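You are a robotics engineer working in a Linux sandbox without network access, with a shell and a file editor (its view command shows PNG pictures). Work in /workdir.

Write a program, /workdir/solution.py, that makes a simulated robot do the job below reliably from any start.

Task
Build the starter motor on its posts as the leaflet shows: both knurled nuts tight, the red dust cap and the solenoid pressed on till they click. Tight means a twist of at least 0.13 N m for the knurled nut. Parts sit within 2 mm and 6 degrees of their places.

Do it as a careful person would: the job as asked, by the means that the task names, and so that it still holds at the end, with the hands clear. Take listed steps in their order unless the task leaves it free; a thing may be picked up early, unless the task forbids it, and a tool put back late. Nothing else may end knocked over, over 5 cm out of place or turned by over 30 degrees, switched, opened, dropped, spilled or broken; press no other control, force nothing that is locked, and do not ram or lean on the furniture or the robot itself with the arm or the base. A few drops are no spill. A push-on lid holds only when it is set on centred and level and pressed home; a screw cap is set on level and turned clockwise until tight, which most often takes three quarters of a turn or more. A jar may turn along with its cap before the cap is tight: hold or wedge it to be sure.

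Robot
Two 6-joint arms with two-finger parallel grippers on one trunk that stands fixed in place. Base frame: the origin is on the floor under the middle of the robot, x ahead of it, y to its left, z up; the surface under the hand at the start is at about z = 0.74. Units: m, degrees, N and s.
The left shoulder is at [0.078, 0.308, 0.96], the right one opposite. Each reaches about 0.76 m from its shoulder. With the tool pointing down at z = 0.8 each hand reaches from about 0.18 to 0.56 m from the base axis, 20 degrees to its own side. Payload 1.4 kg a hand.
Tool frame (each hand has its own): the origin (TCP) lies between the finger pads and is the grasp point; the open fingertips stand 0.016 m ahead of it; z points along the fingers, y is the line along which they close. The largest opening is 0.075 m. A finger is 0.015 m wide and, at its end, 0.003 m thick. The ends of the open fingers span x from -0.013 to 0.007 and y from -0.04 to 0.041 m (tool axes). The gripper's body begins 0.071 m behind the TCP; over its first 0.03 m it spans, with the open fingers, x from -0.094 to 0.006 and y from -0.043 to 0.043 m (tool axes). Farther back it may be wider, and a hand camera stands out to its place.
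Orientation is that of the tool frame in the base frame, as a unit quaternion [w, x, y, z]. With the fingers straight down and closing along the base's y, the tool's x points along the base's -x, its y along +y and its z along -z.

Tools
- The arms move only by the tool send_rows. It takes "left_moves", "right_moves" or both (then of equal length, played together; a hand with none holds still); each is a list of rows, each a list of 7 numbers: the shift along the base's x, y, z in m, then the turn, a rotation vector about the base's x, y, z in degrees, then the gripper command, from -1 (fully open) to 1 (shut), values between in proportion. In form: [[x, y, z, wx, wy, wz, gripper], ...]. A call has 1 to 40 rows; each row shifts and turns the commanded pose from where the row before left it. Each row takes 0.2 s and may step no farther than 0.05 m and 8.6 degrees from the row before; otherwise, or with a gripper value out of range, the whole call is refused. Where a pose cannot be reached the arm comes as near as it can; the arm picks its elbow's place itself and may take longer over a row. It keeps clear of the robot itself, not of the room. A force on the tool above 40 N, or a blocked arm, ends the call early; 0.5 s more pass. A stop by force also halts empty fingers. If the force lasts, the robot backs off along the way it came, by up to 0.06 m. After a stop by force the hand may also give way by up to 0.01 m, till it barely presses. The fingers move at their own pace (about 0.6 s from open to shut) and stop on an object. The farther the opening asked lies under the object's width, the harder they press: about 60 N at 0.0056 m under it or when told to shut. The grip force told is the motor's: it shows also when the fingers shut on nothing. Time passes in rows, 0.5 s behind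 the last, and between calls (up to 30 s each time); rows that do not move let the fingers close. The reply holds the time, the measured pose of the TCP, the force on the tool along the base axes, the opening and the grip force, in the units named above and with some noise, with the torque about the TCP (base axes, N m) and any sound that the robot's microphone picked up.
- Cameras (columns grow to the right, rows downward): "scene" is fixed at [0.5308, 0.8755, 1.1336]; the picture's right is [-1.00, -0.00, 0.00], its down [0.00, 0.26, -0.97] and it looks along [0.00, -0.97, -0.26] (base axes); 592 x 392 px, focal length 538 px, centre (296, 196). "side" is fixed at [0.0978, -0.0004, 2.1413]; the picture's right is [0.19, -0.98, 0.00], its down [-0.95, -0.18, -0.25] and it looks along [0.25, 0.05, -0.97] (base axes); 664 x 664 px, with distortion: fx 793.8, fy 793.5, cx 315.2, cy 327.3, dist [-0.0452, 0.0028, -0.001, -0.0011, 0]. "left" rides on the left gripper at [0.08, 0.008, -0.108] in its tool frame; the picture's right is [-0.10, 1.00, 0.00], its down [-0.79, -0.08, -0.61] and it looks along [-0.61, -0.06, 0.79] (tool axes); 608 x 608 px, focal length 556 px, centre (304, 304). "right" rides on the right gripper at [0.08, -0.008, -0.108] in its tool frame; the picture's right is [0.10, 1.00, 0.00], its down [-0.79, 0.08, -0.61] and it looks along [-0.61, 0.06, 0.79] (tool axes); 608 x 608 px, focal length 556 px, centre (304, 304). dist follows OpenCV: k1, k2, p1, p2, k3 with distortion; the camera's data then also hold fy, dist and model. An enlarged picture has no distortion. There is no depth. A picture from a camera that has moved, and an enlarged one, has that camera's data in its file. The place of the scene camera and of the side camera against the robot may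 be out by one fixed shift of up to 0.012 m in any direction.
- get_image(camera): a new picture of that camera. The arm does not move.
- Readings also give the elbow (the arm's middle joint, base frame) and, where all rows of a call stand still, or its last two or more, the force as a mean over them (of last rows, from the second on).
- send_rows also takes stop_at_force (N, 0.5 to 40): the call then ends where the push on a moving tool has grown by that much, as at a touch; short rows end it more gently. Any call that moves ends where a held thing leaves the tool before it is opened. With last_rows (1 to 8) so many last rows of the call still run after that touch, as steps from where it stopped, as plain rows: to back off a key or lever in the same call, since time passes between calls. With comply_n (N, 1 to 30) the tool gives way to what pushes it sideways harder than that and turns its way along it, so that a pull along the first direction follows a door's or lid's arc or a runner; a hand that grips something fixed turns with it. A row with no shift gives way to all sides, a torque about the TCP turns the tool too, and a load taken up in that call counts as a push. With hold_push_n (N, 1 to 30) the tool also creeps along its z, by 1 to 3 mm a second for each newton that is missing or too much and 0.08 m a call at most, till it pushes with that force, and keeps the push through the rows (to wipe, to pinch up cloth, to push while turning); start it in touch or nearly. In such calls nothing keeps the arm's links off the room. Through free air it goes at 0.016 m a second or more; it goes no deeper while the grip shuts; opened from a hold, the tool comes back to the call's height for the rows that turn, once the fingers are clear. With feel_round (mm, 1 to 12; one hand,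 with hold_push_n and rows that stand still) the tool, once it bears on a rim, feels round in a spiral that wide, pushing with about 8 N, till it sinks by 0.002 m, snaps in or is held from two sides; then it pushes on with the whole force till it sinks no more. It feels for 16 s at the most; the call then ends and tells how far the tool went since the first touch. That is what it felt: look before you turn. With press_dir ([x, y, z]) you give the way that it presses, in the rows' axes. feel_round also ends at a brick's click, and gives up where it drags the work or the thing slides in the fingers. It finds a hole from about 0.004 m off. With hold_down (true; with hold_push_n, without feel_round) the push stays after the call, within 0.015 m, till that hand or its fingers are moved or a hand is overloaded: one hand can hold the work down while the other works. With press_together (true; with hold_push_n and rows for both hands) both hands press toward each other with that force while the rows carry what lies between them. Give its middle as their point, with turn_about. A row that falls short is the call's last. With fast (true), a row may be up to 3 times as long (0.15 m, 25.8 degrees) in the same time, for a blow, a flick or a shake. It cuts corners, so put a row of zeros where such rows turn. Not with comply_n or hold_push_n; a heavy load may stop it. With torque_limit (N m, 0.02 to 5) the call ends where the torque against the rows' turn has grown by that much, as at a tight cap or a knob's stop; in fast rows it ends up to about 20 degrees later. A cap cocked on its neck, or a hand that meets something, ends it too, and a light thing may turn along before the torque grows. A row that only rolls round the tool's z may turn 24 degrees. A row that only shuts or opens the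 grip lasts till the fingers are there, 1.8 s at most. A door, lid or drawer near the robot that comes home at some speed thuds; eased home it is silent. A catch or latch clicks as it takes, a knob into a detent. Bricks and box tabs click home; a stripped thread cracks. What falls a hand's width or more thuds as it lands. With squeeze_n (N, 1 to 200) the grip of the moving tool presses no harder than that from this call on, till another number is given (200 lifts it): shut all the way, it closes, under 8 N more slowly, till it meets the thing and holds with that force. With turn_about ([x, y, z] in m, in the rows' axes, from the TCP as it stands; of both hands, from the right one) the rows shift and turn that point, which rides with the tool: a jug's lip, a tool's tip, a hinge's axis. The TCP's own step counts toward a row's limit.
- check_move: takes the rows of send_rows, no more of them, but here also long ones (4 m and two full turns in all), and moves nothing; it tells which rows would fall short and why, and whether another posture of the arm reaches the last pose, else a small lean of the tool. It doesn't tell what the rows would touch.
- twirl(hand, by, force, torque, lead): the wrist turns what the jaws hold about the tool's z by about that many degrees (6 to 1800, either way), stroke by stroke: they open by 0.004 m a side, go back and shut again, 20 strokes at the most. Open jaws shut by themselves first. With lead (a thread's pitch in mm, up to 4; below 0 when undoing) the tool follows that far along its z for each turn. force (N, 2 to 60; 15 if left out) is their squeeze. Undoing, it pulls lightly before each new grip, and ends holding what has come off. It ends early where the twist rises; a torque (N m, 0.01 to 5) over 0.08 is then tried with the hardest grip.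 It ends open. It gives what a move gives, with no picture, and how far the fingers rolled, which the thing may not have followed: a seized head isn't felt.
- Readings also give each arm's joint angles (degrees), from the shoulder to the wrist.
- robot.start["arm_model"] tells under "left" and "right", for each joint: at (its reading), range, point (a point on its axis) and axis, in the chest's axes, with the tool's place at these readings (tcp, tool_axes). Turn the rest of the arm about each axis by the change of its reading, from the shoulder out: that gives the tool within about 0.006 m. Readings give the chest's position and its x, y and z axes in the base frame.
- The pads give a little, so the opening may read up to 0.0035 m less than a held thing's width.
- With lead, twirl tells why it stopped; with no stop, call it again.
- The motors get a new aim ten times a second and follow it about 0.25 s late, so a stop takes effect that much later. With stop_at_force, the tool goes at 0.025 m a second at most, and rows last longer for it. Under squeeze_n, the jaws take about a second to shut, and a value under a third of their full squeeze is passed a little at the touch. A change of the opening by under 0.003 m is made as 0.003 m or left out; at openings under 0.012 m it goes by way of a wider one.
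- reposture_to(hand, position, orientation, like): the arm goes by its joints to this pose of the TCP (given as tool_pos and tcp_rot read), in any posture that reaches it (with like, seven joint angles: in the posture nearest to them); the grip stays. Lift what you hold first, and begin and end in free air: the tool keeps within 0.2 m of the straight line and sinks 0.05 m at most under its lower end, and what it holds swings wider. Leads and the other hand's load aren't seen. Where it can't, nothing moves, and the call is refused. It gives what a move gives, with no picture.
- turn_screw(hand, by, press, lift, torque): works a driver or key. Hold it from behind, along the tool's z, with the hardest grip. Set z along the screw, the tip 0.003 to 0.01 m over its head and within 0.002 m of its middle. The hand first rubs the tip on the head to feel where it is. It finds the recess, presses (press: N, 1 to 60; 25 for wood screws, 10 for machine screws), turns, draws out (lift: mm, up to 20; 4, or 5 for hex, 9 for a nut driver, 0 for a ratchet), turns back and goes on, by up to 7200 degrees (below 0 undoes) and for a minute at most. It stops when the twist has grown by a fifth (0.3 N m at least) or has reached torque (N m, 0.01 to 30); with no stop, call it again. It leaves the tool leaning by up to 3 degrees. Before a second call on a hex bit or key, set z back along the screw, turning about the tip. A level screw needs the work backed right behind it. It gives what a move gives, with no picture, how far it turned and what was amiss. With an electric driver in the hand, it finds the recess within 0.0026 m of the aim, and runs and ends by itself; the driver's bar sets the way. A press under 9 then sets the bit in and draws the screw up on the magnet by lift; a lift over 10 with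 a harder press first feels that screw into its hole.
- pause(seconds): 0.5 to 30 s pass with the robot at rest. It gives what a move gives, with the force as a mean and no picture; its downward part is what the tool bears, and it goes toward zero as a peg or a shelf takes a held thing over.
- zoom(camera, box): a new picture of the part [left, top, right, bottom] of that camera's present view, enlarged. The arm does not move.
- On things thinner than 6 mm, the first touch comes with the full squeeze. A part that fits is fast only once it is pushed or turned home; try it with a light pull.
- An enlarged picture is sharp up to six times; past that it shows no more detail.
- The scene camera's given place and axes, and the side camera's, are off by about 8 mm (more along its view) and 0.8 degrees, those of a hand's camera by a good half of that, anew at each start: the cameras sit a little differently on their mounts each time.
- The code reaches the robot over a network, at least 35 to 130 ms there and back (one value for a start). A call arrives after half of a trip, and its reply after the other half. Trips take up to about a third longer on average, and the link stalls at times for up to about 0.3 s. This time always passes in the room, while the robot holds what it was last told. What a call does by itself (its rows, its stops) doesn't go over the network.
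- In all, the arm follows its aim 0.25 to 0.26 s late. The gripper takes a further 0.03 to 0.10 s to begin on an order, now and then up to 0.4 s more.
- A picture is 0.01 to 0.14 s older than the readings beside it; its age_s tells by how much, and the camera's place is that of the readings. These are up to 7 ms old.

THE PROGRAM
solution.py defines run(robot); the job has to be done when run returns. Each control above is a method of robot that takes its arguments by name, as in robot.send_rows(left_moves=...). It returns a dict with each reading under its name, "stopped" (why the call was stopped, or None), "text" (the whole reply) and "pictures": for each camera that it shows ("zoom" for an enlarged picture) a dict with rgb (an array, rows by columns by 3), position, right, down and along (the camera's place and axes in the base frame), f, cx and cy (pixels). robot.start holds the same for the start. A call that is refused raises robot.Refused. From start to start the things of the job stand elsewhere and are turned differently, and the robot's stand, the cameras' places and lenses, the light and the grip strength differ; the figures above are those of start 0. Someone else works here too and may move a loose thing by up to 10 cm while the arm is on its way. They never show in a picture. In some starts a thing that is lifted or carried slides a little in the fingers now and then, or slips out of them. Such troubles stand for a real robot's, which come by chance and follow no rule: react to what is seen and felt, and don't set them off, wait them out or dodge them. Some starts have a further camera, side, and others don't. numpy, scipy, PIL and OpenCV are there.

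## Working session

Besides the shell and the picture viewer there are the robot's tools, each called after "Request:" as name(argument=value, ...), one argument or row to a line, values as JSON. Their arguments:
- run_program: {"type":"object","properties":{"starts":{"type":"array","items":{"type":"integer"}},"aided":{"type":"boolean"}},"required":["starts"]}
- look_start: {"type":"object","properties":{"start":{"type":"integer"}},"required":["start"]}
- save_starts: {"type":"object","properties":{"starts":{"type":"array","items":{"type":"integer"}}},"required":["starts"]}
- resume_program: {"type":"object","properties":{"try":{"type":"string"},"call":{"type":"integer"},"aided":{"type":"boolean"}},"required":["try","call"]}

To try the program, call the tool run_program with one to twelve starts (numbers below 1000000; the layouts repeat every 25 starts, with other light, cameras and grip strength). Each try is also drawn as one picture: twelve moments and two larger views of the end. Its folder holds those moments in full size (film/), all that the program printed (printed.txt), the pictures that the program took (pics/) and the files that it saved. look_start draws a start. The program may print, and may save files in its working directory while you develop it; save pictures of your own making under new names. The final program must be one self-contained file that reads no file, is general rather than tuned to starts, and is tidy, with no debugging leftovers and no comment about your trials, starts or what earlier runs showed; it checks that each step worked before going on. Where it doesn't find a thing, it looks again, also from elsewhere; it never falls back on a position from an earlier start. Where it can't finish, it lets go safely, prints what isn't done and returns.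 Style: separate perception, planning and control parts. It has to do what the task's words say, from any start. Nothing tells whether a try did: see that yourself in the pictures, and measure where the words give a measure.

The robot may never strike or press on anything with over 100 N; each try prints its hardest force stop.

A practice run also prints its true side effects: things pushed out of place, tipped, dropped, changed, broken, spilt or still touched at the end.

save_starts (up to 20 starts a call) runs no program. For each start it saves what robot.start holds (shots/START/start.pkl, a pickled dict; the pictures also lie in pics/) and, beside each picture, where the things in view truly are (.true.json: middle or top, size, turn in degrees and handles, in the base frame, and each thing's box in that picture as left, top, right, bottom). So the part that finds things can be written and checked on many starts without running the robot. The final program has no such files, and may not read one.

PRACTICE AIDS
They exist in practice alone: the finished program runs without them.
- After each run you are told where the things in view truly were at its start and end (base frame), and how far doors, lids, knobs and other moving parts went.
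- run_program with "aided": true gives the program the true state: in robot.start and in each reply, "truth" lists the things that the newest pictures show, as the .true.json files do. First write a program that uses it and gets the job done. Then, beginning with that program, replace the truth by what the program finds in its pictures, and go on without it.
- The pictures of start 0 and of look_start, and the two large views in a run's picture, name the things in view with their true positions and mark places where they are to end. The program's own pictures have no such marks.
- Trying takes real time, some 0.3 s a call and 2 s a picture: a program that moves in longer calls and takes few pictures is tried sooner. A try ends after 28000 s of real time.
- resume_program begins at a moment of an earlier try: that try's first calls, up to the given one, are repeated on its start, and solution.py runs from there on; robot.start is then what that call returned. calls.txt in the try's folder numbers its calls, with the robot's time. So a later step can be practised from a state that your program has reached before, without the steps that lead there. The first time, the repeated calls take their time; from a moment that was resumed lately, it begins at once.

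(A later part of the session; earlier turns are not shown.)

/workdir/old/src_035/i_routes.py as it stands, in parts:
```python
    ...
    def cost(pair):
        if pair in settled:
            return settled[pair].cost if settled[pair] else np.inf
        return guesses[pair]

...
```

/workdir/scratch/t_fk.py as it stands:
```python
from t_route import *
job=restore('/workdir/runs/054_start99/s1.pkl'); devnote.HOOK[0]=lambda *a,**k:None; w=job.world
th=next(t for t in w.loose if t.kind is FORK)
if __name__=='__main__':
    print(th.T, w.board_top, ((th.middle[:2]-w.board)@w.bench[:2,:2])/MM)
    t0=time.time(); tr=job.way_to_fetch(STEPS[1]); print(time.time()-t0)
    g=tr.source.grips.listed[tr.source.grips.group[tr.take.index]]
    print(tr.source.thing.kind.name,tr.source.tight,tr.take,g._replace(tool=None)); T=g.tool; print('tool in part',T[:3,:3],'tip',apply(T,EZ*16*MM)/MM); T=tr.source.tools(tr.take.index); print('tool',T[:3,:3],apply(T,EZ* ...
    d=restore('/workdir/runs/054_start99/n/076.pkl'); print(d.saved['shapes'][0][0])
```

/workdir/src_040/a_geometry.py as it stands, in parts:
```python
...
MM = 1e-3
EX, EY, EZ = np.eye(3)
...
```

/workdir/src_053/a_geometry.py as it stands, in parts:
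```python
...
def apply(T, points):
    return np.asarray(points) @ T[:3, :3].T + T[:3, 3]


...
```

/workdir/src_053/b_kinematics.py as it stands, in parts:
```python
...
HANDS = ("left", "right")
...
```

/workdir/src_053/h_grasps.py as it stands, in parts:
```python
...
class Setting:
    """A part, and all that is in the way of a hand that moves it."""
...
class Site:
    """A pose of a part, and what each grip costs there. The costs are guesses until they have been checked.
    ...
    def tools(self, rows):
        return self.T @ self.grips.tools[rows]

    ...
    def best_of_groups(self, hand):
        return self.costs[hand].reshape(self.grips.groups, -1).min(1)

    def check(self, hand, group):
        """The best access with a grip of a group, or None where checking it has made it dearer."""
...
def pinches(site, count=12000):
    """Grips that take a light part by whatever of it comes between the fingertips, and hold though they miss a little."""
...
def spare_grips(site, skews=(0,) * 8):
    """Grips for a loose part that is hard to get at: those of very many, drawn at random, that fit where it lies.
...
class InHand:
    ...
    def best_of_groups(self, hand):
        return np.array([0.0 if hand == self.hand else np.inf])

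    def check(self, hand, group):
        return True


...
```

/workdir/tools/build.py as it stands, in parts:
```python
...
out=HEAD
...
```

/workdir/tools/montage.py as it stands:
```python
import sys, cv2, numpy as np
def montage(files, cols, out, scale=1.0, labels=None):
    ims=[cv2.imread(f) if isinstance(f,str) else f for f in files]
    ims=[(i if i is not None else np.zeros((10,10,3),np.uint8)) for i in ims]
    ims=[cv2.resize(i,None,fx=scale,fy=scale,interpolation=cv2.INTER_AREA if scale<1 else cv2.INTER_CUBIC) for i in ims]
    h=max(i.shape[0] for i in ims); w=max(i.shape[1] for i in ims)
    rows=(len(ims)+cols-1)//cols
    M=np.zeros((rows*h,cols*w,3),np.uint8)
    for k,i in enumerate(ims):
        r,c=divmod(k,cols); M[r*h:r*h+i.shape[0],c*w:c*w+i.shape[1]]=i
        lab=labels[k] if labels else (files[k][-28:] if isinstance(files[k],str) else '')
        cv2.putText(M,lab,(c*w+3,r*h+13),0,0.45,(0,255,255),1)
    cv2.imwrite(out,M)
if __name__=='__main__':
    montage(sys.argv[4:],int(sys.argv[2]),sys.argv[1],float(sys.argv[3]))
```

```bash
cd /workdir/scratch && cat > t_fk2.py <<'E'
from t_fk import *
def desc(G,site):
    if not G: return 'none'
    s=Site(site.setting,site.T,grips=G,tight=site.tight); out=[]
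    for k in np.argsort(G.cost)[:6]:
        acc={}
        for h in HANDS:
            for _ in range(3):
                a=np.isfinite(s.best_of_groups(h)[G.group[k]]) and s.check(h,G.group[k])
                if a: acc[h]=round(a.cost,1); break
        T=G.tools[k]; out.append('   c%.1f w%.1f y%s tip%s z%s %s'%(G.cost[k],G.width[k]/MM,T[:3,1],apply(T,EZ*16*MM)/MM,(site.T@T)[:3,2],acc))
    return '%d\n'%len(G.cost)+'\n'.join(out)
for alone in (0,1):
    if alone: w.loose=[th]
    for tight in (False,True):
        site=Site(Setting(w,th),th.T,tight=tight); print('== alone',alone,'tight',tight)
        for sk in (0,15,30): print('skew',sk,desc(spare_grips(site,[sk,-sk]*4),site))
        print('pinch',desc(pinches(site),site),flush=True)
E
python3 t_fk2.py; python3 ../tools/montage.py /tmp/m.png 3 1.0 ../runs/054_start99/pics/0{26,28,31}_right.png ../runs/054_start99/pics/0{35,37,40}_left.png
```

```text
== alone 0 tight False
skew 0 none
skew 15 none
skew 30 none
pinch 7
   c1.9 w16.6 y[-0.66  0.71  0.24] tip[ 8.08  3.7  15.57] z[ 0.65 -0.19 -0.73] {'left': np.float64(5.2)}
   c1.9 w17.3 y[-0.6   0.68  0.43] tip[ 8.96  3.28 15.04] z[ 0.7  -0.19 -0.68] {'left': np.float64(2.2)}
   c2.0 w15.4 y[-0.85  0.38 -0.36] tip[-24.71  -9.32   5.08] z[ 0.71  0.02 -0.7 ] {'left': np.float64(1.8)}
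   c2.4 w14.9 y[-0.86  0.5   0.11] tip[-23.2   -9.86   3.18] z[ 0.71  0.04 -0.71] {'left': np.float64(1.9)}
   c2.5 w14.3 y[-0.78  0.61  0.13] tip[-22.03  -9.52   4.88] z[ 0.67 -0.07 -0.74] {'left': np.float64(1.1)}
   c2.7 w7.6 y[-0.66  0.71  0.24] tip[-14.01  -7.03   5.87] z[ 0.65 -0.19 -0.73] {'left': np.float64(1.2)}
== alone 0 tight True
skew 0 none
skew 15 none
skew 30 none
pinch 23
   c1.3 w7.8 y[-0.11  0.58  0.81] tip[-28.8  -13.09   2.32] z[ 0.61 -0.45 -0.65] {'left': np.float64(2.3)}
   c1.4 w10.6 y[-0.97  0.13  0.19] tip[ 4.43 -1.24 16.84] z[ 0.68  0.42 -0.6 ] {}
   c1.6 w10.2 y[-0.99  0.02  0.16] tip[ 3.71  0.27 15.5 ] z[ 0.63  0.51 -0.58] {}
   c1.7 w7.9 y[-0.09  0.52  0.85] tip[-28.29 -12.24   1.63] z[ 0.62 -0.31 -0.72] {'left': np.float64(2.3)}
   c1.9 w15.4 y[-0.92  0.35 -0.19] tip[-24.92 -11.57   3.53] z[ 0.75  0.13 -0.65] {'left': np.float64(1.2)}
   c1.9 w8.0 y[-0.07  0.63  0.77] tip[-18.93 -14.87   3.81] z[ 0.54 -0.38 -0.75] {'left': np.float64(1.6)}
== alone 1 tight False
skew 0 none
skew 15 61
   c0.8 w14.4 y[-0.97  0.22  0.12] tip[ 4.35  4.5  12.58] z[ 0.73  0.33 -0.6 ] {}
   c0.8 w14.4 y[-0.97  0.22  0.12] tip[ 3.77  2.82 12.54] z[ 0.7   0.33 -0.64] {}
   c0.8 w14.4 y[-0.97  0.22  0.12] tip[ 3.7   2.87 12.89] z[ 0.72  0.33 -0.61] {}
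   c0.8 w14.4 y[-0.97  0.22  0.12] tip[ 4.73  3.87 12.53] z[ 0.72  0.33 -0.61] {}
   c0.8 w14.4 y[-0.97  0.22  0.12] tip[ 4.41  2.22 12.65] z[ 0.7   0.33 -0.63] {}
   c0.8 w14.4 y[-0.97  0.22  0.12] tip[ 4.07  3.02 13.15] z[ 0.73  0.32 -0.6 ] {}
skew 30 136
   c1.2 w25.8 y[-0.41  0.89 -0.18] tip[ 6.8  1.7 10.5] z[ 0.5  -0.58 -0.64] {'left': np.float64(4.8)}
   c1.2 w25.8 y[-0.41  0.89 -0.18] tip[ 7.43  1.79 10.77] z[ 0.49 -0.58 -0.65] {'left': np.float64(6.2)}
   c1.2 w25.8 y[-0.41  0.89 -0.18] tip[ 7.48  1.68 11.18] z[ 0.53 -0.58 -0.62] {'left': np.float64(2.9)}
   c1.2 w25.8 y[-0.41  0.89 -0.18] tip[10.72  3.07 10.46] z[ 0.5  -0.58 -0.64] {'left': np.float64(6.5)}
   c1.2 w25.8 y[-0.41  0.89 -0.18] tip[ 8.55  1.34 12.16] z[ 0.53 -0.58 -0.62] {'left': np.float64(3.0)}
   c1.2 w25.8 y[-0.41  0.89 -0.18] tip[ 6.89  2.14 11.84] z[ 0.51 -0.58 -0.63] {'left': np.float64(3.9)}
pinch 47
   c1.2 w16.7 y[-0.55  0.84 -0.06] tip[13.72  6.59 11.32] z[ 0.62 -0.44 -0.65] {'left': np.float64(2.0)}
   c1.2 w16.9 y[-0.55  0.84 -0.06] tip[11.27  4.99 10.32] z[ 0.62 -0.44 -0.65] {'left': np.float64(1.7)}
   c1.3 w16.7 y[-0.55  0.83 -0.05] tip[10.53  4.59 11.26] z[ 0.6  -0.43 -0.67] {'left': np.float64(2.1)}
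   c1.3 w16.5 y[-0.55  0.84 -0.06] tip[10.15  4.49 16.35] z[ 0.62 -0.44 -0.65] {'left': np.float64(1.7)}
   c1.4 w7.6 y[-0.01  0.74  0.68] tip[-27.06 -12.35   1.16] z[ 0.47 -0.68 -0.57] {'left': np.float64(2.3)}
   c1.4 w7.5 y[-0.01  0.74  0.68] tip[-28.16 -12.5    1.35] z[ 0.47 -0.68 -0.57] {'left': np.float64(2.2)}
== alone 1 tight True
skew 0 none
skew 15 65
   c0.8 w14.4 y[-0.97  0.22  0.12] tip[ 4.35  4.5  12.58] z[ 0.73  0.33 -0.6 ] {}
   c0.8 w14.4 y[-0.97  0.22  0.12] tip[ 3.77  2.82 12.54] z[ 0.7   0.33 -0.64] {}
   c0.8 w14.4 y[-0.97  0.22  0.12] tip[ 4.73  3.87 12.53] z[ 0.72  0.33 -0.61] {}
   c0.8 w14.4 y[-0.97  0.22  0.12] tip[ 3.7   2.87 12.89] z[ 0.72  0.33 -0.61] {}
   c0.8 w14.4 y[-0.97  0.22  0.12] tip[ 4.41  2.22 12.65] z[ 0.7   0.33 -0.63] {}
   c0.8 w14.4 y[-0.97  0.22  0.12] tip[ 4.07  3.02 13.15] z[ 0.73  0.32 -0.6 ] {}
skew 30 120
   c1.2 w25.8 y[-0.41  0.89 -0.18] tip[ 7.48  1.68 11.18] z[ 0.53 -0.58 -0.62] {'left': np.float64(2.4)}
   c1.2 w25.8 y[-0.41  0.89 -0.18] tip[10.72  3.07 10.46] z[ 0.5  -0.58 -0.64] {'left': np.float64(5.9)}
   c1.2 w25.8 y[-0.41  0.89 -0.18] tip[ 8.55  1.34 12.16] z[ 0.53 -0.58 -0.62] {'left': np.float64(2.6)}
   c1.2 w25.8 y[-0.41  0.89 -0.18] tip[ 6.89  2.14 11.84] z[ 0.51 -0.58 -0.63] {'left': np.float64(3.5)}
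   c1.2 w25.8 y[-0.41  0.89 -0.18] tip[10.21  3.09 11.65] z[ 0.52 -0.58 -0.63] {'left': np.float64(4.0)}
   c1.2 w25.8 y[-0.41  0.89 -0.18] tip[ 7.74  1.49 12.86] z[ 0.56 -0.58 -0.59] {'left': np.float64(1.5)}
pinch 60
   c1.1 w7.6 y[0.03 0.58 0.81] tip[-29.2  -14.6    3.08] z[ 0.49 -0.65 -0.58] {'left': np.float64(1.4)}
   c1.2 w16.7 y[-0.55  0.84 -0.06] tip[13.72  6.59 11.32] z[ 0.62 -0.44 -0.65] {'left': np.float64(1.6)}
   c1.2 w7.7 y[0.03 0.58 0.81] tip[-23.87 -14.97   3.16] z[ 0.49 -0.65 -0.58] {'left': np.float64(1.5)}
   c1.2 w16.9 y[-0.55  0.84 -0.06] tip[11.27  4.99 10.32] z[ 0.62 -0.44 -0.65] {'left': np.float64(1.3)}
   c1.3 w16.7 y[-0.55  0.83 -0.05] tip[10.53  4.59 11.26] z[ 0.6  -0.43 -0.67] {'left': np.float64(1.8)}
   c1.3 w16.5 y[-0.55  0.84 -0.06] tip[10.15  4.49 16.35] z[ 0.62 -0.44 -0.65] {'left': np.float64(1.3)}
```

View /tmp/m.png

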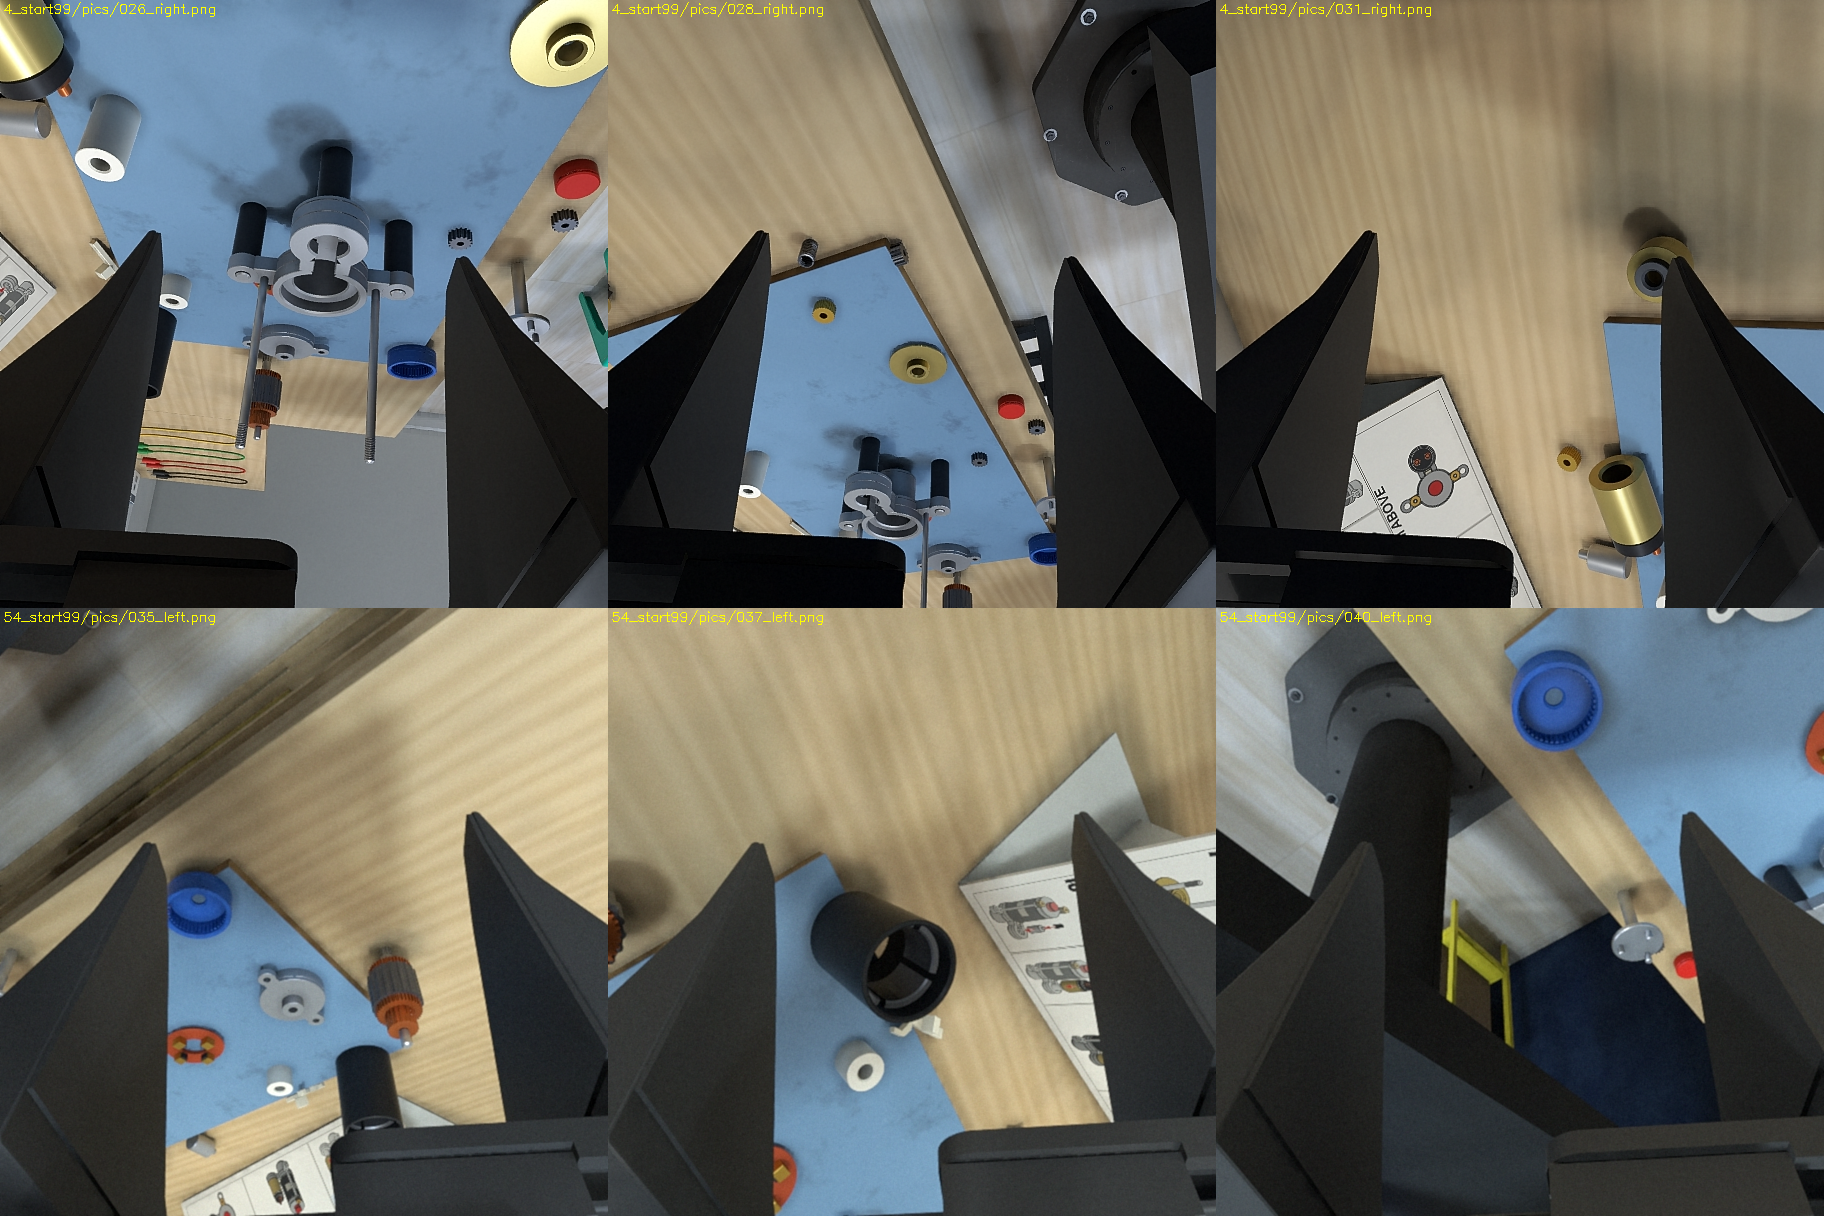

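```bash
cd /workdir && wc -l src/*.py && cat src/i_routes.py
```

```text
   106 src/a_geometry.py
    89 src/b_kinematics.py
   300 src/c_solids.py
   179 src/d_parts.py
     2 src/devnote.py
   274 src/e_fitting.py
   127 src/ee_colours.py
   132 src/f_calibration.py
   281 src/g_world.py
   418 src/h_grasps.py
   358 src/i_routes.py
   289 src/j_arms.py
   255 src/k_sight.py
   337 src/l_survey.py
   119 src/m_mover.py
   136 src/mm_scout.py
   201 src/n_handling.py
   435 src/o_insertion.py
   215 src/p_job.py
  4253 total
from h_grasps import *

REGRIP_COST = 2.5
PATH_MARGIN, ARM_MARGIN = 22 * MM, 22 * MM
STROKE_STEP, NUT_OPENING, NUT_GRIP_LOW, NUT_HEADROOM = 5, 30 * MM, 164 * MM, 35 * MM
# With the elbow straighter than this, an arm does not keep to a fine path.
LEAST_ELBOW = 44


def resting_pose(kind, spot, tilt, azimuth, up=-EX):
    """A part on a spot of the ground, its axis tilted toward a heading, with one of its own sides turned up."""
    R = turn(EZ, azimuth) @ turn(EY, tilt) @ turn(EZ, 180 - yaw_of(up))
    T = pose(R, spot - R @ kind.shape.middle)
    return shifted(T, EZ * (spot[2] - apply(T, kind.shape.skin)[:, 2].min()))


def come_to_rest(world, kind, T):
    """The pose that a part takes when it is let go on the board, and tips over its lowest point."""
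    skin, axis = apply(T, kind.shape.skin), T[:3, 2]
    now = angle_between(axis, EZ)
    tilt = 0 if kind.stands and now < 78 else min((kind.lying_tilt, 180), key=lambda tilt: abs(tilt - now))
    T = turned_about(T, aligning(axis, turn(EZ, yaw_of(axis)) @ turn(EY, tilt)[:, 2]), skin[skin[:, 2].argmin()])
    return shifted(T, EZ * (world.board_top - apply(T, kind.shape.skin)[:, 2].min()))


def staging_spots(world, thing, shunned):
    """Spots on the board, clear of all and of some more bodies: one near each shoulder and one between them."""
    cells = np.stack(np.meshgrid(np.arange(-0.15, 0.15, 0.015), np.arange(-0.27, 0.28, 0.015)), -1).reshape(-1, 2)
    spots = np.c_[world.board + cells @ world.bench[:2, :2].T, np.full(len(cells), world.board_top)]
    size = thing.kind.shape.radius
    spots = spots[world.on_board(spots, -size - 8 * MM)]
    room = np.full(len(spots), 0.09)
    for shape, T in world.bodies(without=thing) + list(shunned):
        centres = apply(T, shape.patches()[0][:, 0])
        room = np.minimum(room, np.linalg.norm(spots[:, None, :2] - centres[:, :2], axis=2).min(1) - size - 6 * MM)
    spots, room = spots[room > 10 * MM], room[room > 10 * MM]
    reaches = [np.linalg.norm(spots[:, :2] - SHOULDER[:2] * [1, SIDE[hand]], axis=1) for hand in HANDS]
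    wants = [np.abs(reaches[0] - 0.3), np.abs(reaches[1] - 0.3), np.maximum(*reaches)]
    return [spots[k] for k in {int(np.argmin(want - 1.5 * room)) for want in wants if len(spots)}]


def falls(kind, up):
    """The ways to let go of a part, which has a direction up, so that it falls upright: the tilt that it is let go at,
    the side of it that is up then, and its height over the board."""
    if kind in (PLANET, NUT, CAP):
        return [(30, -EX, 0)]
    if kind in (FORK, COVER, BRUSH_PLATE, BRACKET) and up[2] < -0.45:
        return [(70, EX, 15 * MM)]
    return [(40, kind.side_toward(up), 0)] * (kind is FORK)


def staging_poses(here, lying, shunned=()):
    """Poses to set a part down in, each with the pose in which it comes to rest."""
    kind, poses = here.setting.thing.kind, []
    for spot in staging_spots(here.setting.world, here.setting.thing, shunned):
        if kind.stands:
            poses += [[resting_pose(kind, spot, 0, a)] * 2 for a in range(0, kind.period or 1, 30)]
        if kind.lying_tilt and lying:
            poses += [[resting_pose(kind, spot, kind.lying_tilt, a, kind.side_toward(here.up))] * 2 for a in range(0, 360, 45)]
        if isinstance(here, Site) and here.T[2, 2] < -0.6 and not kind.flips:
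            poses += [[resting_pose(kind, spot, 180, 0)] * 2]
        for tilt, side, height in falls(kind, here.up) * lying:
            poses += [[resting_pose(kind, spot + EZ * height, tilt, a + yaw_of(side) - 180, side), resting_pose(kind, spot, 0, a % (kind.period or 1))]
                      for a in range(0, 360, 30 if kind.period else 45)]
    return poses


# A carry in one grip, from a source to a target. It leads on from the site where the part then rests.
Leg = namedtuple("Leg", "source target end")


def best_route(legs, starts, goals):
    """The first transfer of the cheapest chain of legs from one of some sites to one of some others, and its cost."""
    costs, settled = {leg: transfer_costs(leg.source, leg.target).min() for leg in legs}, {}
    while True:
        routes, live = {start: (0.0, []) for start in starts}, [leg for leg in legs if np.isfinite(costs[leg])]
        for leg in live * 4:
            so_far, route = routes.get(leg.source, (np.inf, None))
            if so_far + REGRIP_COST + costs[leg] < routes.get(leg.end, (np.inf,))[0]:
                routes[leg.end] = so_far + REGRIP_COST + costs[leg], route + [leg]
        cost, route = min((routes[goal] for goal in goals if goal in routes), key=lambda found: found[0], default=(np.inf, None))
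        if route is None or all(leg in settled for leg in route):
            return route and settled[route[0]], cost
        leg = next(leg for leg in route if leg not in settled)
        settled[leg] = best_transfer(leg.source, leg.target)
        costs[leg] = settled[leg].cost if settled[leg] else np.inf
        for other in live:
            if other not in settled and {other.source, other.target} & {leg.source, leg.target}:
                costs[other] = transfer_costs(other.source, other.target).min()


def legs_from(source, targets):
    """Legs from a source to some pairs of a site and the site that it leads on from, with the source's own grips."""
    return [Leg(source, site if site.grips is source.grips else Site(site.setting, site.T, site.step, source.grips), end)
            for site, end in targets if site is not source]


def next_transfer(here, step, direct=True):
    """The next move of a part toward its seat, straight there or to a spot where it can be gripped better, and the
    cost of the whole route."""
    setting, held = here.setting, isinstance(here, InHand)
    world, thing = setting.world, setting.thing
    there = Site(setting, world.leaning(step, world.seat(step)), step)
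    legs = legs_from(here, [(there, there)] * direct)
    transfer, cost = best_route(legs, [here], [there])
    if cost < (5 if held else 3) * REGRIP_COST:
        return transfer, cost
    stages = []
    for T, rest in staging_poses(here, bool(held or here.T[2, 2] < 0.6 or not thing.kind.stands)):
        site = Site(setting, T)
        stages.append((site, next((end for _, end in stages if np.allclose(end.T, rest)), site)))
    legs += legs_from(here, stages)
    for end in dict.fromkeys(end for _, end in stages):
        legs += legs_from(end, [(there, there)] + stages * bool(end.T[2, 2] < 0.9))
    transfer, cost = best_route(legs, [here], [there])
    grips = not held and (transfer is None or transfer.take.cost > 2.5) and spare_grips(here)
    if grips:
        anyhow = Site(setting, thing.T, grips=grips, tight=here.tight)
        transfer, cost = best_route(legs + legs_from(anyhow, [(there, there)] + stages), [here, anyhow], [there])
    return transfer, cost


def way_down(here, shunned=()):
    """The cheapest way to set a part down anywhere on the board: upright, else lying, else aslant or from a little height."""
    world, thing = here.setting.world, here.setting.thing
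    options = [[T for T, rest in staging_poses(here, lying, shunned) if T is rest] for lying in (False, True)]
    if thing.kind.grams < 100:
        places = list(itertools.product(staging_spots(world, thing, shunned), range(0, 360, 45)))
        options += [[resting_pose(thing.kind, spot, tilt, a, here.up) for spot, a in places] for tilt in (20, 35)]
    if isinstance(here, InHand):
        options += [[shifted(T, EZ * drop * MM) for T in options[1]] for drop in (7, 15)]
    for poses in options:
        sites = [Site(here.setting, T, grips=here.grips) for T in poses]
        transfer = best_route([Leg(here, site, site) for site in sites], [here], sites)[0]
        if transfer:
            return transfer
    return None


def rough_move(site):
    """The move that takes a part to the open board in any grip, even one that closes askew or only pinches it."""
    def move(grips):
        return way_down(Site(site.setting, site.T, grips=grips, tight=site.tight)) if grips else None

    grams = site.thing.kind.grams
    most = np.interp(grams, (20, 300), (45, 15))
    return move(spare_grips(site, np.linspace(-most, most, 13))) or move(grams < 20 and pinches(site))


def clearing_move(world, thing, planner, tight=False):
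    """The move that takes a neighbour out of the way of a part for whose site a planner finds no move as things lie."""
    def distance(rival):
        return np.linalg.norm((rival.middle - thing.middle)[:2]) + 0.1 * (not rival.kind.stands)

    rest = copy.copy(world)
    for rival in sorted((rival for rival in world.loose if rival is not thing and distance(rival) < 0.3), key=distance):
        rest.loose = [some for some in rest.loose if some is not rival]
        transfer = planner(Site(Setting(rest, thing), thing.T, tight=tight))
        if transfer:
            tools = transfer.source.tools(transfer.take.index), transfer.target.tools(transfer.give.index)
            shunned = [body for tool in tools for body in gripper_bodies(tool, FULL_OPENING) + [(CAMERA_BODY, tool)]]
            move = way_down(Site(Setting(world, rival), rival.T), shunned + [(thing.kind.shape, transfer.target.T), rival.body])
            if move:
                return move
            rest.loose.append(rival)
    return None


def awkward_move(world, thing, step):
    """The first move for a part that has no plain way to its seat. The surer means are tried first."""
    def plain_move(site):
        return next_transfer(site, step)[0]

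    roomy, tight = (Site(Setting(world, thing), thing.T, tight=tight) for tight in (False, True))
    return (clearing_move(world, thing, plain_move) or rough_move(roomy) or plain_move(tight) or rough_move(tight)
            or clearing_move(world, thing, rough_move) or clearing_move(world, thing, rough_move, tight=True))


def joint_steps(hand, a, b, reach, degrees):
    """Joint angles from a (left out) to b, in steps that move the tool by no more than reach and degrees."""
    count = 1
    while True:
        joints = np.linspace(a, b, count + 1)
        tools = [arm_chain(hand, q)[0] for q in joints]
        worst = max(max(d / reach, angle / degrees) for d, angle in map(gap, tools, tools[1:]))
        if worst <= 1:
            return joints[1:], tools[1:]
        count = max(count + 1, int(count * worst))


class Traveller:
    """An arm as the path planner sees it: its opening, what it holds, and the balls that cover the other arm."""

    def __init__(self, world, hand, width, load, other):
        self.world, self.hand, self.width, self.load, self.other = world, hand, width, load, other
        self.obstacles = world.obstacles()

    def room(self, tools):
        room = np.minimum(self.obstacles.clearance(tools, self.width, self.width, self.load, PATH_MARGIN),
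                          ground_clearance(self.world, tools, self.width))
        room = np.min([room, trunk_gap(self.hand, tools) + 10 * MM, self.obstacles.wrist_clearance(self.hand, tools)], 0)
        if self.load:
            points = transformed(tools @ self.load[1], self.load[0].skin[::15])
            room = np.minimum(room, (points[..., 2] - self.world.ground(points, 10 * MM)).min(1))
        return room

    def arm_gap(self, q):
        balls = arm_balls(self.hand, q)
        if self.load:
            middle = apply(arm_chain(self.hand, q)[0] @ self.load[1], self.load[0].middle)
            balls = np.vstack([balls[0], middle]), np.r_[balls[1], self.load[0].radius]
        return ball_gap(balls, self.other)

    def margin_of(self, corners):
        """The share of the wanted distance that a path keeps; less is wanted toward ends that are tight themselves."""
        steps = [joint_steps(self.hand, a, b, 0.018, 6) for a, b in zip(corners, corners[1:])]
        joints = np.vstack([corners[:1]] + [joints for joints, _ in steps])
        tools = np.array([arm_chain(self.hand, corners[0])[0]] + [tool for _, tools in steps for tool in tools])
        way = np.r_[0, np.cumsum(np.linalg.norm(np.diff(tools[:, :3, 3], axis=0), axis=1))]

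        def kept(values, margin):
            eased = np.minimum(values[0] + 0.15 * way, values[-1] + 0.15 * (way[-1] - way)) - 3 * MM
            return np.where(values < eased, values / margin, 1).min()

        share = kept(self.room(tools), PATH_MARGIN)
        return min(share, kept(np.array([self.arm_gap(q) for q in joints]), ARM_MARGIN)) if share > 0.3 else share

    def lifted(self, q, by):
        """The joints with the hand higher up: straight up where the arm reaches, else swung up from the shoulder."""
        above, margin = solve_joints(self.hand, raised(arm_chain(self.hand, q)[0], EZ * by))
        return above[0] if margin[0] > 4 else np.maximum(q - np.eye(6)[1] * by / (7 * MM), JOINT_LOW + 4)

    def path(self, start, goal):
        """Corners of a clear path in the joints, without the start, and the pace for it; None if none is found."""
        heights = (0, 0.04, 0.08, 0.13, 0.19, 0.26)
        options = []
        for up, down, swing in itertools.product(heights, heights, (0, 15, 35)):
            corners = [start] + [self.lifted(start, up)] * (up > 0) + [self.lifted(goal, down)] * (down > 0) + [goal]
            if swing:
                k = 1 + (up > 0)
                middle = (corners[k - 1] + corners[k]) / 2 + np.array([0, -1, 0.4, 0, 0, 0]) * swing
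                corners.insert(k, np.clip(middle, JOINT_LOW + 4, JOINT_HIGH - 4))
            options.append(np.array(corners))
        options.sort(key=lambda corners: np.abs(np.diff(corners, axis=0) * [1, 1.3, 1, 0.7, 0.7, 0.7]).max(1).sum())
        best, most = None, 0.35
        for corners in options:
            share = self.margin_of(corners)
            if share > 0.99:
                return corners[1:], 1.0
            if share > most + 0.05:
                best, most = (corners[1:], 0.5), share
        return best


def stroke_options(obstacles, axis, hand, tilt):
    """Tool poses all round a nut's axis, counterclockwise and twice over, and their costs for a hand."""
    R = leaning_tool(0, tilt)
    tool = pose(R, -R @ [-1.5, 0, 12] * MM)
    tool = raised(tool, EZ * (NUT_GRIP_LOW - apply(tool, gripper_points(np.array([18 * MM]))[0])[:, 2].min()))
    tools = raised(spins(np.arange(0, 720, STROKE_STEP)) @ tool, axis)
    costs, joints = reach_cost(hand, tools), solve_joints(hand, tools)[0]
    usable = (costs < 2.5) & (joints[:, 2] > LEAST_ELBOW) & (obstacles.wrist_clearance(hand, tools) > 5 * MM)
    usable[usable] = obstacles.clearance(tools[usable], 18 * MM, NUT_OPENING, enough=3 * MM) > 1.5 * MM
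    usable[1:] &= np.abs(np.diff(joints, axis=0)).max(1) < 4 * STROKE_STEP
    return tools, np.where(usable, costs, np.inf)


def best_stroke(world, axis, nut):
    """The hand and the clockwise tool poses of the best stroke round a nut's axis, and the pose to come in at."""
    options, obstacles = [], world.obstacles(without=nut)
    for hand, tilt in itertools.product(HANDS, range(0, 51, 10)):
        tools, costs = stroke_options(obstacles, axis, hand, tilt)
        headroom, failures = np.minimum(solve_joints(hand, raised(tools, EZ * NUT_HEADROOM))[1], 15), world.failures_near(hand, tools)
        for first in np.flatnonzero(np.isfinite(costs[:len(costs) // 2])):
            count = np.r_[np.isfinite(costs[first:first + 220 // STROKE_STEP + 1]), False].argmin()
            rows = np.arange(first, first + count)[::-1]
            if count * STROKE_STEP > 40 and headroom[rows].max() > 5:
                merit = count * STROKE_STEP - 1.2 * tilt - 30 * costs[rows].mean() - 35 * failures[rows].max()
                options.append((merit, hand, tools[rows], headroom[rows].argmax()))
    return max(options, key=lambda option: option[0])[1:] if options else None


# A push on the side of a planet: the hand's pose with one fingertip a little behind the planet, the direction of
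# the push, and the hand's straight way from there into free air.
Nudge = namedtuple("Nudge", "cost hand tool opening ahead way")
NUDGE_SLACK = 1.7 * MM


def nudge_options(world, planet, sense, count=4000):
    """Pushes on a planet that turn the carrier in a sense, from among many that are drawn at random. They lack their way."""
    rng, top = np.random.default_rng(0), apply(world.bench @ planet.T, EZ * PLANET.height)
    outward = unit((top - world.bench[:3, 3]) * [1, 1, 0])
    ahead, openings, sides = sense * cross(EZ, outward), rng.choice([45, 60, 72], count) * MM, rng.choice([-1, 1], count)
    skew, tilt, out, dip = rng.uniform((-40, 25, -7 * MM, 3.2 * MM), (40, 60, 2 * MM, 5 * MM), (count, 4)).T
    tools = np.array([pose(leaning_tool(*angles)) for angles in zip(yaw_of(outward) + skew, tilt * rng.choice([-1, 1], count))])
    tips = top + np.outer(out, outward) - 12 * MM * ahead + np.outer(5.4 * MM * np.sin(np.radians(tilt)) - dip, EZ)
    tools[:, :3, 3] = tips - tools[:, :3, 2] * 16 * MM - tools[:, :3, 1] * (sides * (openings / 2 + 1.35 * MM))[:, None]
    own, rest = Obstacles([(PLANET.shape, world.bench @ planet.T)]), world.obstacles(without=planet)

    def room(obstacles, shift):
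        return obstacles.clearance(raised(tools, shift * MM), openings, openings, enough=4 * MM)

    for _ in range(2):
        tools = raised(tools, np.outer(room(own, 0) - NUDGE_SLACK, ahead))
    fitting = (np.abs(room(own, 0) - NUDGE_SLACK) < 0.3 * MM) & (room(rest, 0) > MM)
    tools, openings = tools[fitting], openings[fitting]
    if fitting.any():
        spare = np.minimum(room(rest, 0), room(rest, 4 * ahead))
        gain = NUDGE_SLACK - np.max([room(own, ahead + miss) for miss in (EZ, 0.7 * outward, -0.7 * outward)], 0)
        for hand in HANDS:
            costs = reach_cost(hand, tools) + 2 * world.failures_near(hand, tools) + 2 * MM / np.maximum(spare, 1e-4) - 1.5 * gain / MM
            usable = (spare > 0.8 * MM) & (gain > 0.35 * MM) & (costs < 8) & (solve_joints(hand, tools)[0][:, 2] > LEAST_ELBOW)
            for k in np.flatnonzero(usable & (rest.wrist_clearance(hand, tools) > 5 * MM)):
                yield Nudge(costs[k], hand, tools[k], openings[k], ahead, None)


def best_nudge(world, sense):
    options = [nudge for thing in world.built if thing.kind is PLANET for nudge in nudge_options(world, thing, sense)]
    obstacles = [world.obstacles()]
    for nudge in sorted(options, key=lambda nudge: nudge.cost)[:60]:
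        way = way_out(nudge.hand, nudge.tool, nudge.opening, obstacles)[1]
        if way is not None:
            return nudge._replace(way=way)
    return None


def looking_tools(mount, distances):
    """Tool poses that put the origin in the free part of the hand camera's picture, and the lines of sight."""
    sight = mount[:3, :3] @ unit([0, -0.22, 1])
    tools, lines = [], []
    for elevation, azimuth in itertools.product((20, 30, 40, 50, 60, 70, 80), range(-180, 180, 15)):
        line = heading(azimuth) * math.cos(math.radians(elevation)) - EZ * math.sin(math.radians(elevation))
        R = frame_from(line, -heading(azimuth)) @ frame_from(sight, EX).T
        for roll, distance in itertools.product(range(-100, 101, 20), distances):
            rolled = turn(line, roll) @ R
            tools.append(pose(rolled, -line * distance - rolled @ mount[:3, 3]))
            lines.append(line * distance)
    return np.array(tools), np.array(lines)


def best_viewpoint(traveller, choices, points, occluders, preference, start):
    """Joints from which a hand's camera sees some points well. preference gives a cost to each line of sight."""
    tools, lines = choices
    target = points.mean(0)
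    tools = raised(tools, target)
    joints = solve_joints(traveller.hand, tools)[0]
    costs = reach_cost(traveller.hand, tools) + preference(lines) + np.abs(joints - start).max(1) / 250
    best, best_cost = None, np.inf
    order = np.argsort(costs)[:np.isfinite(costs).sum()]
    for batch in np.array_split(order, len(order) // 40 + 1):
        if not len(batch) or costs[batch[0]] > best_cost:
            break
        for k in batch[traveller.room(tools[batch]) >= PATH_MARGIN]:
            if costs[k] < best_cost and traveller.arm_gap(joints[k]) > ARM_MARGIN + 10 * MM:
                cost = costs[k] + 3 * hidden(target - lines[k], points, occluders).mean()
                if cost < best_cost:
                    best, best_cost = joints[k], cost
    return best
```

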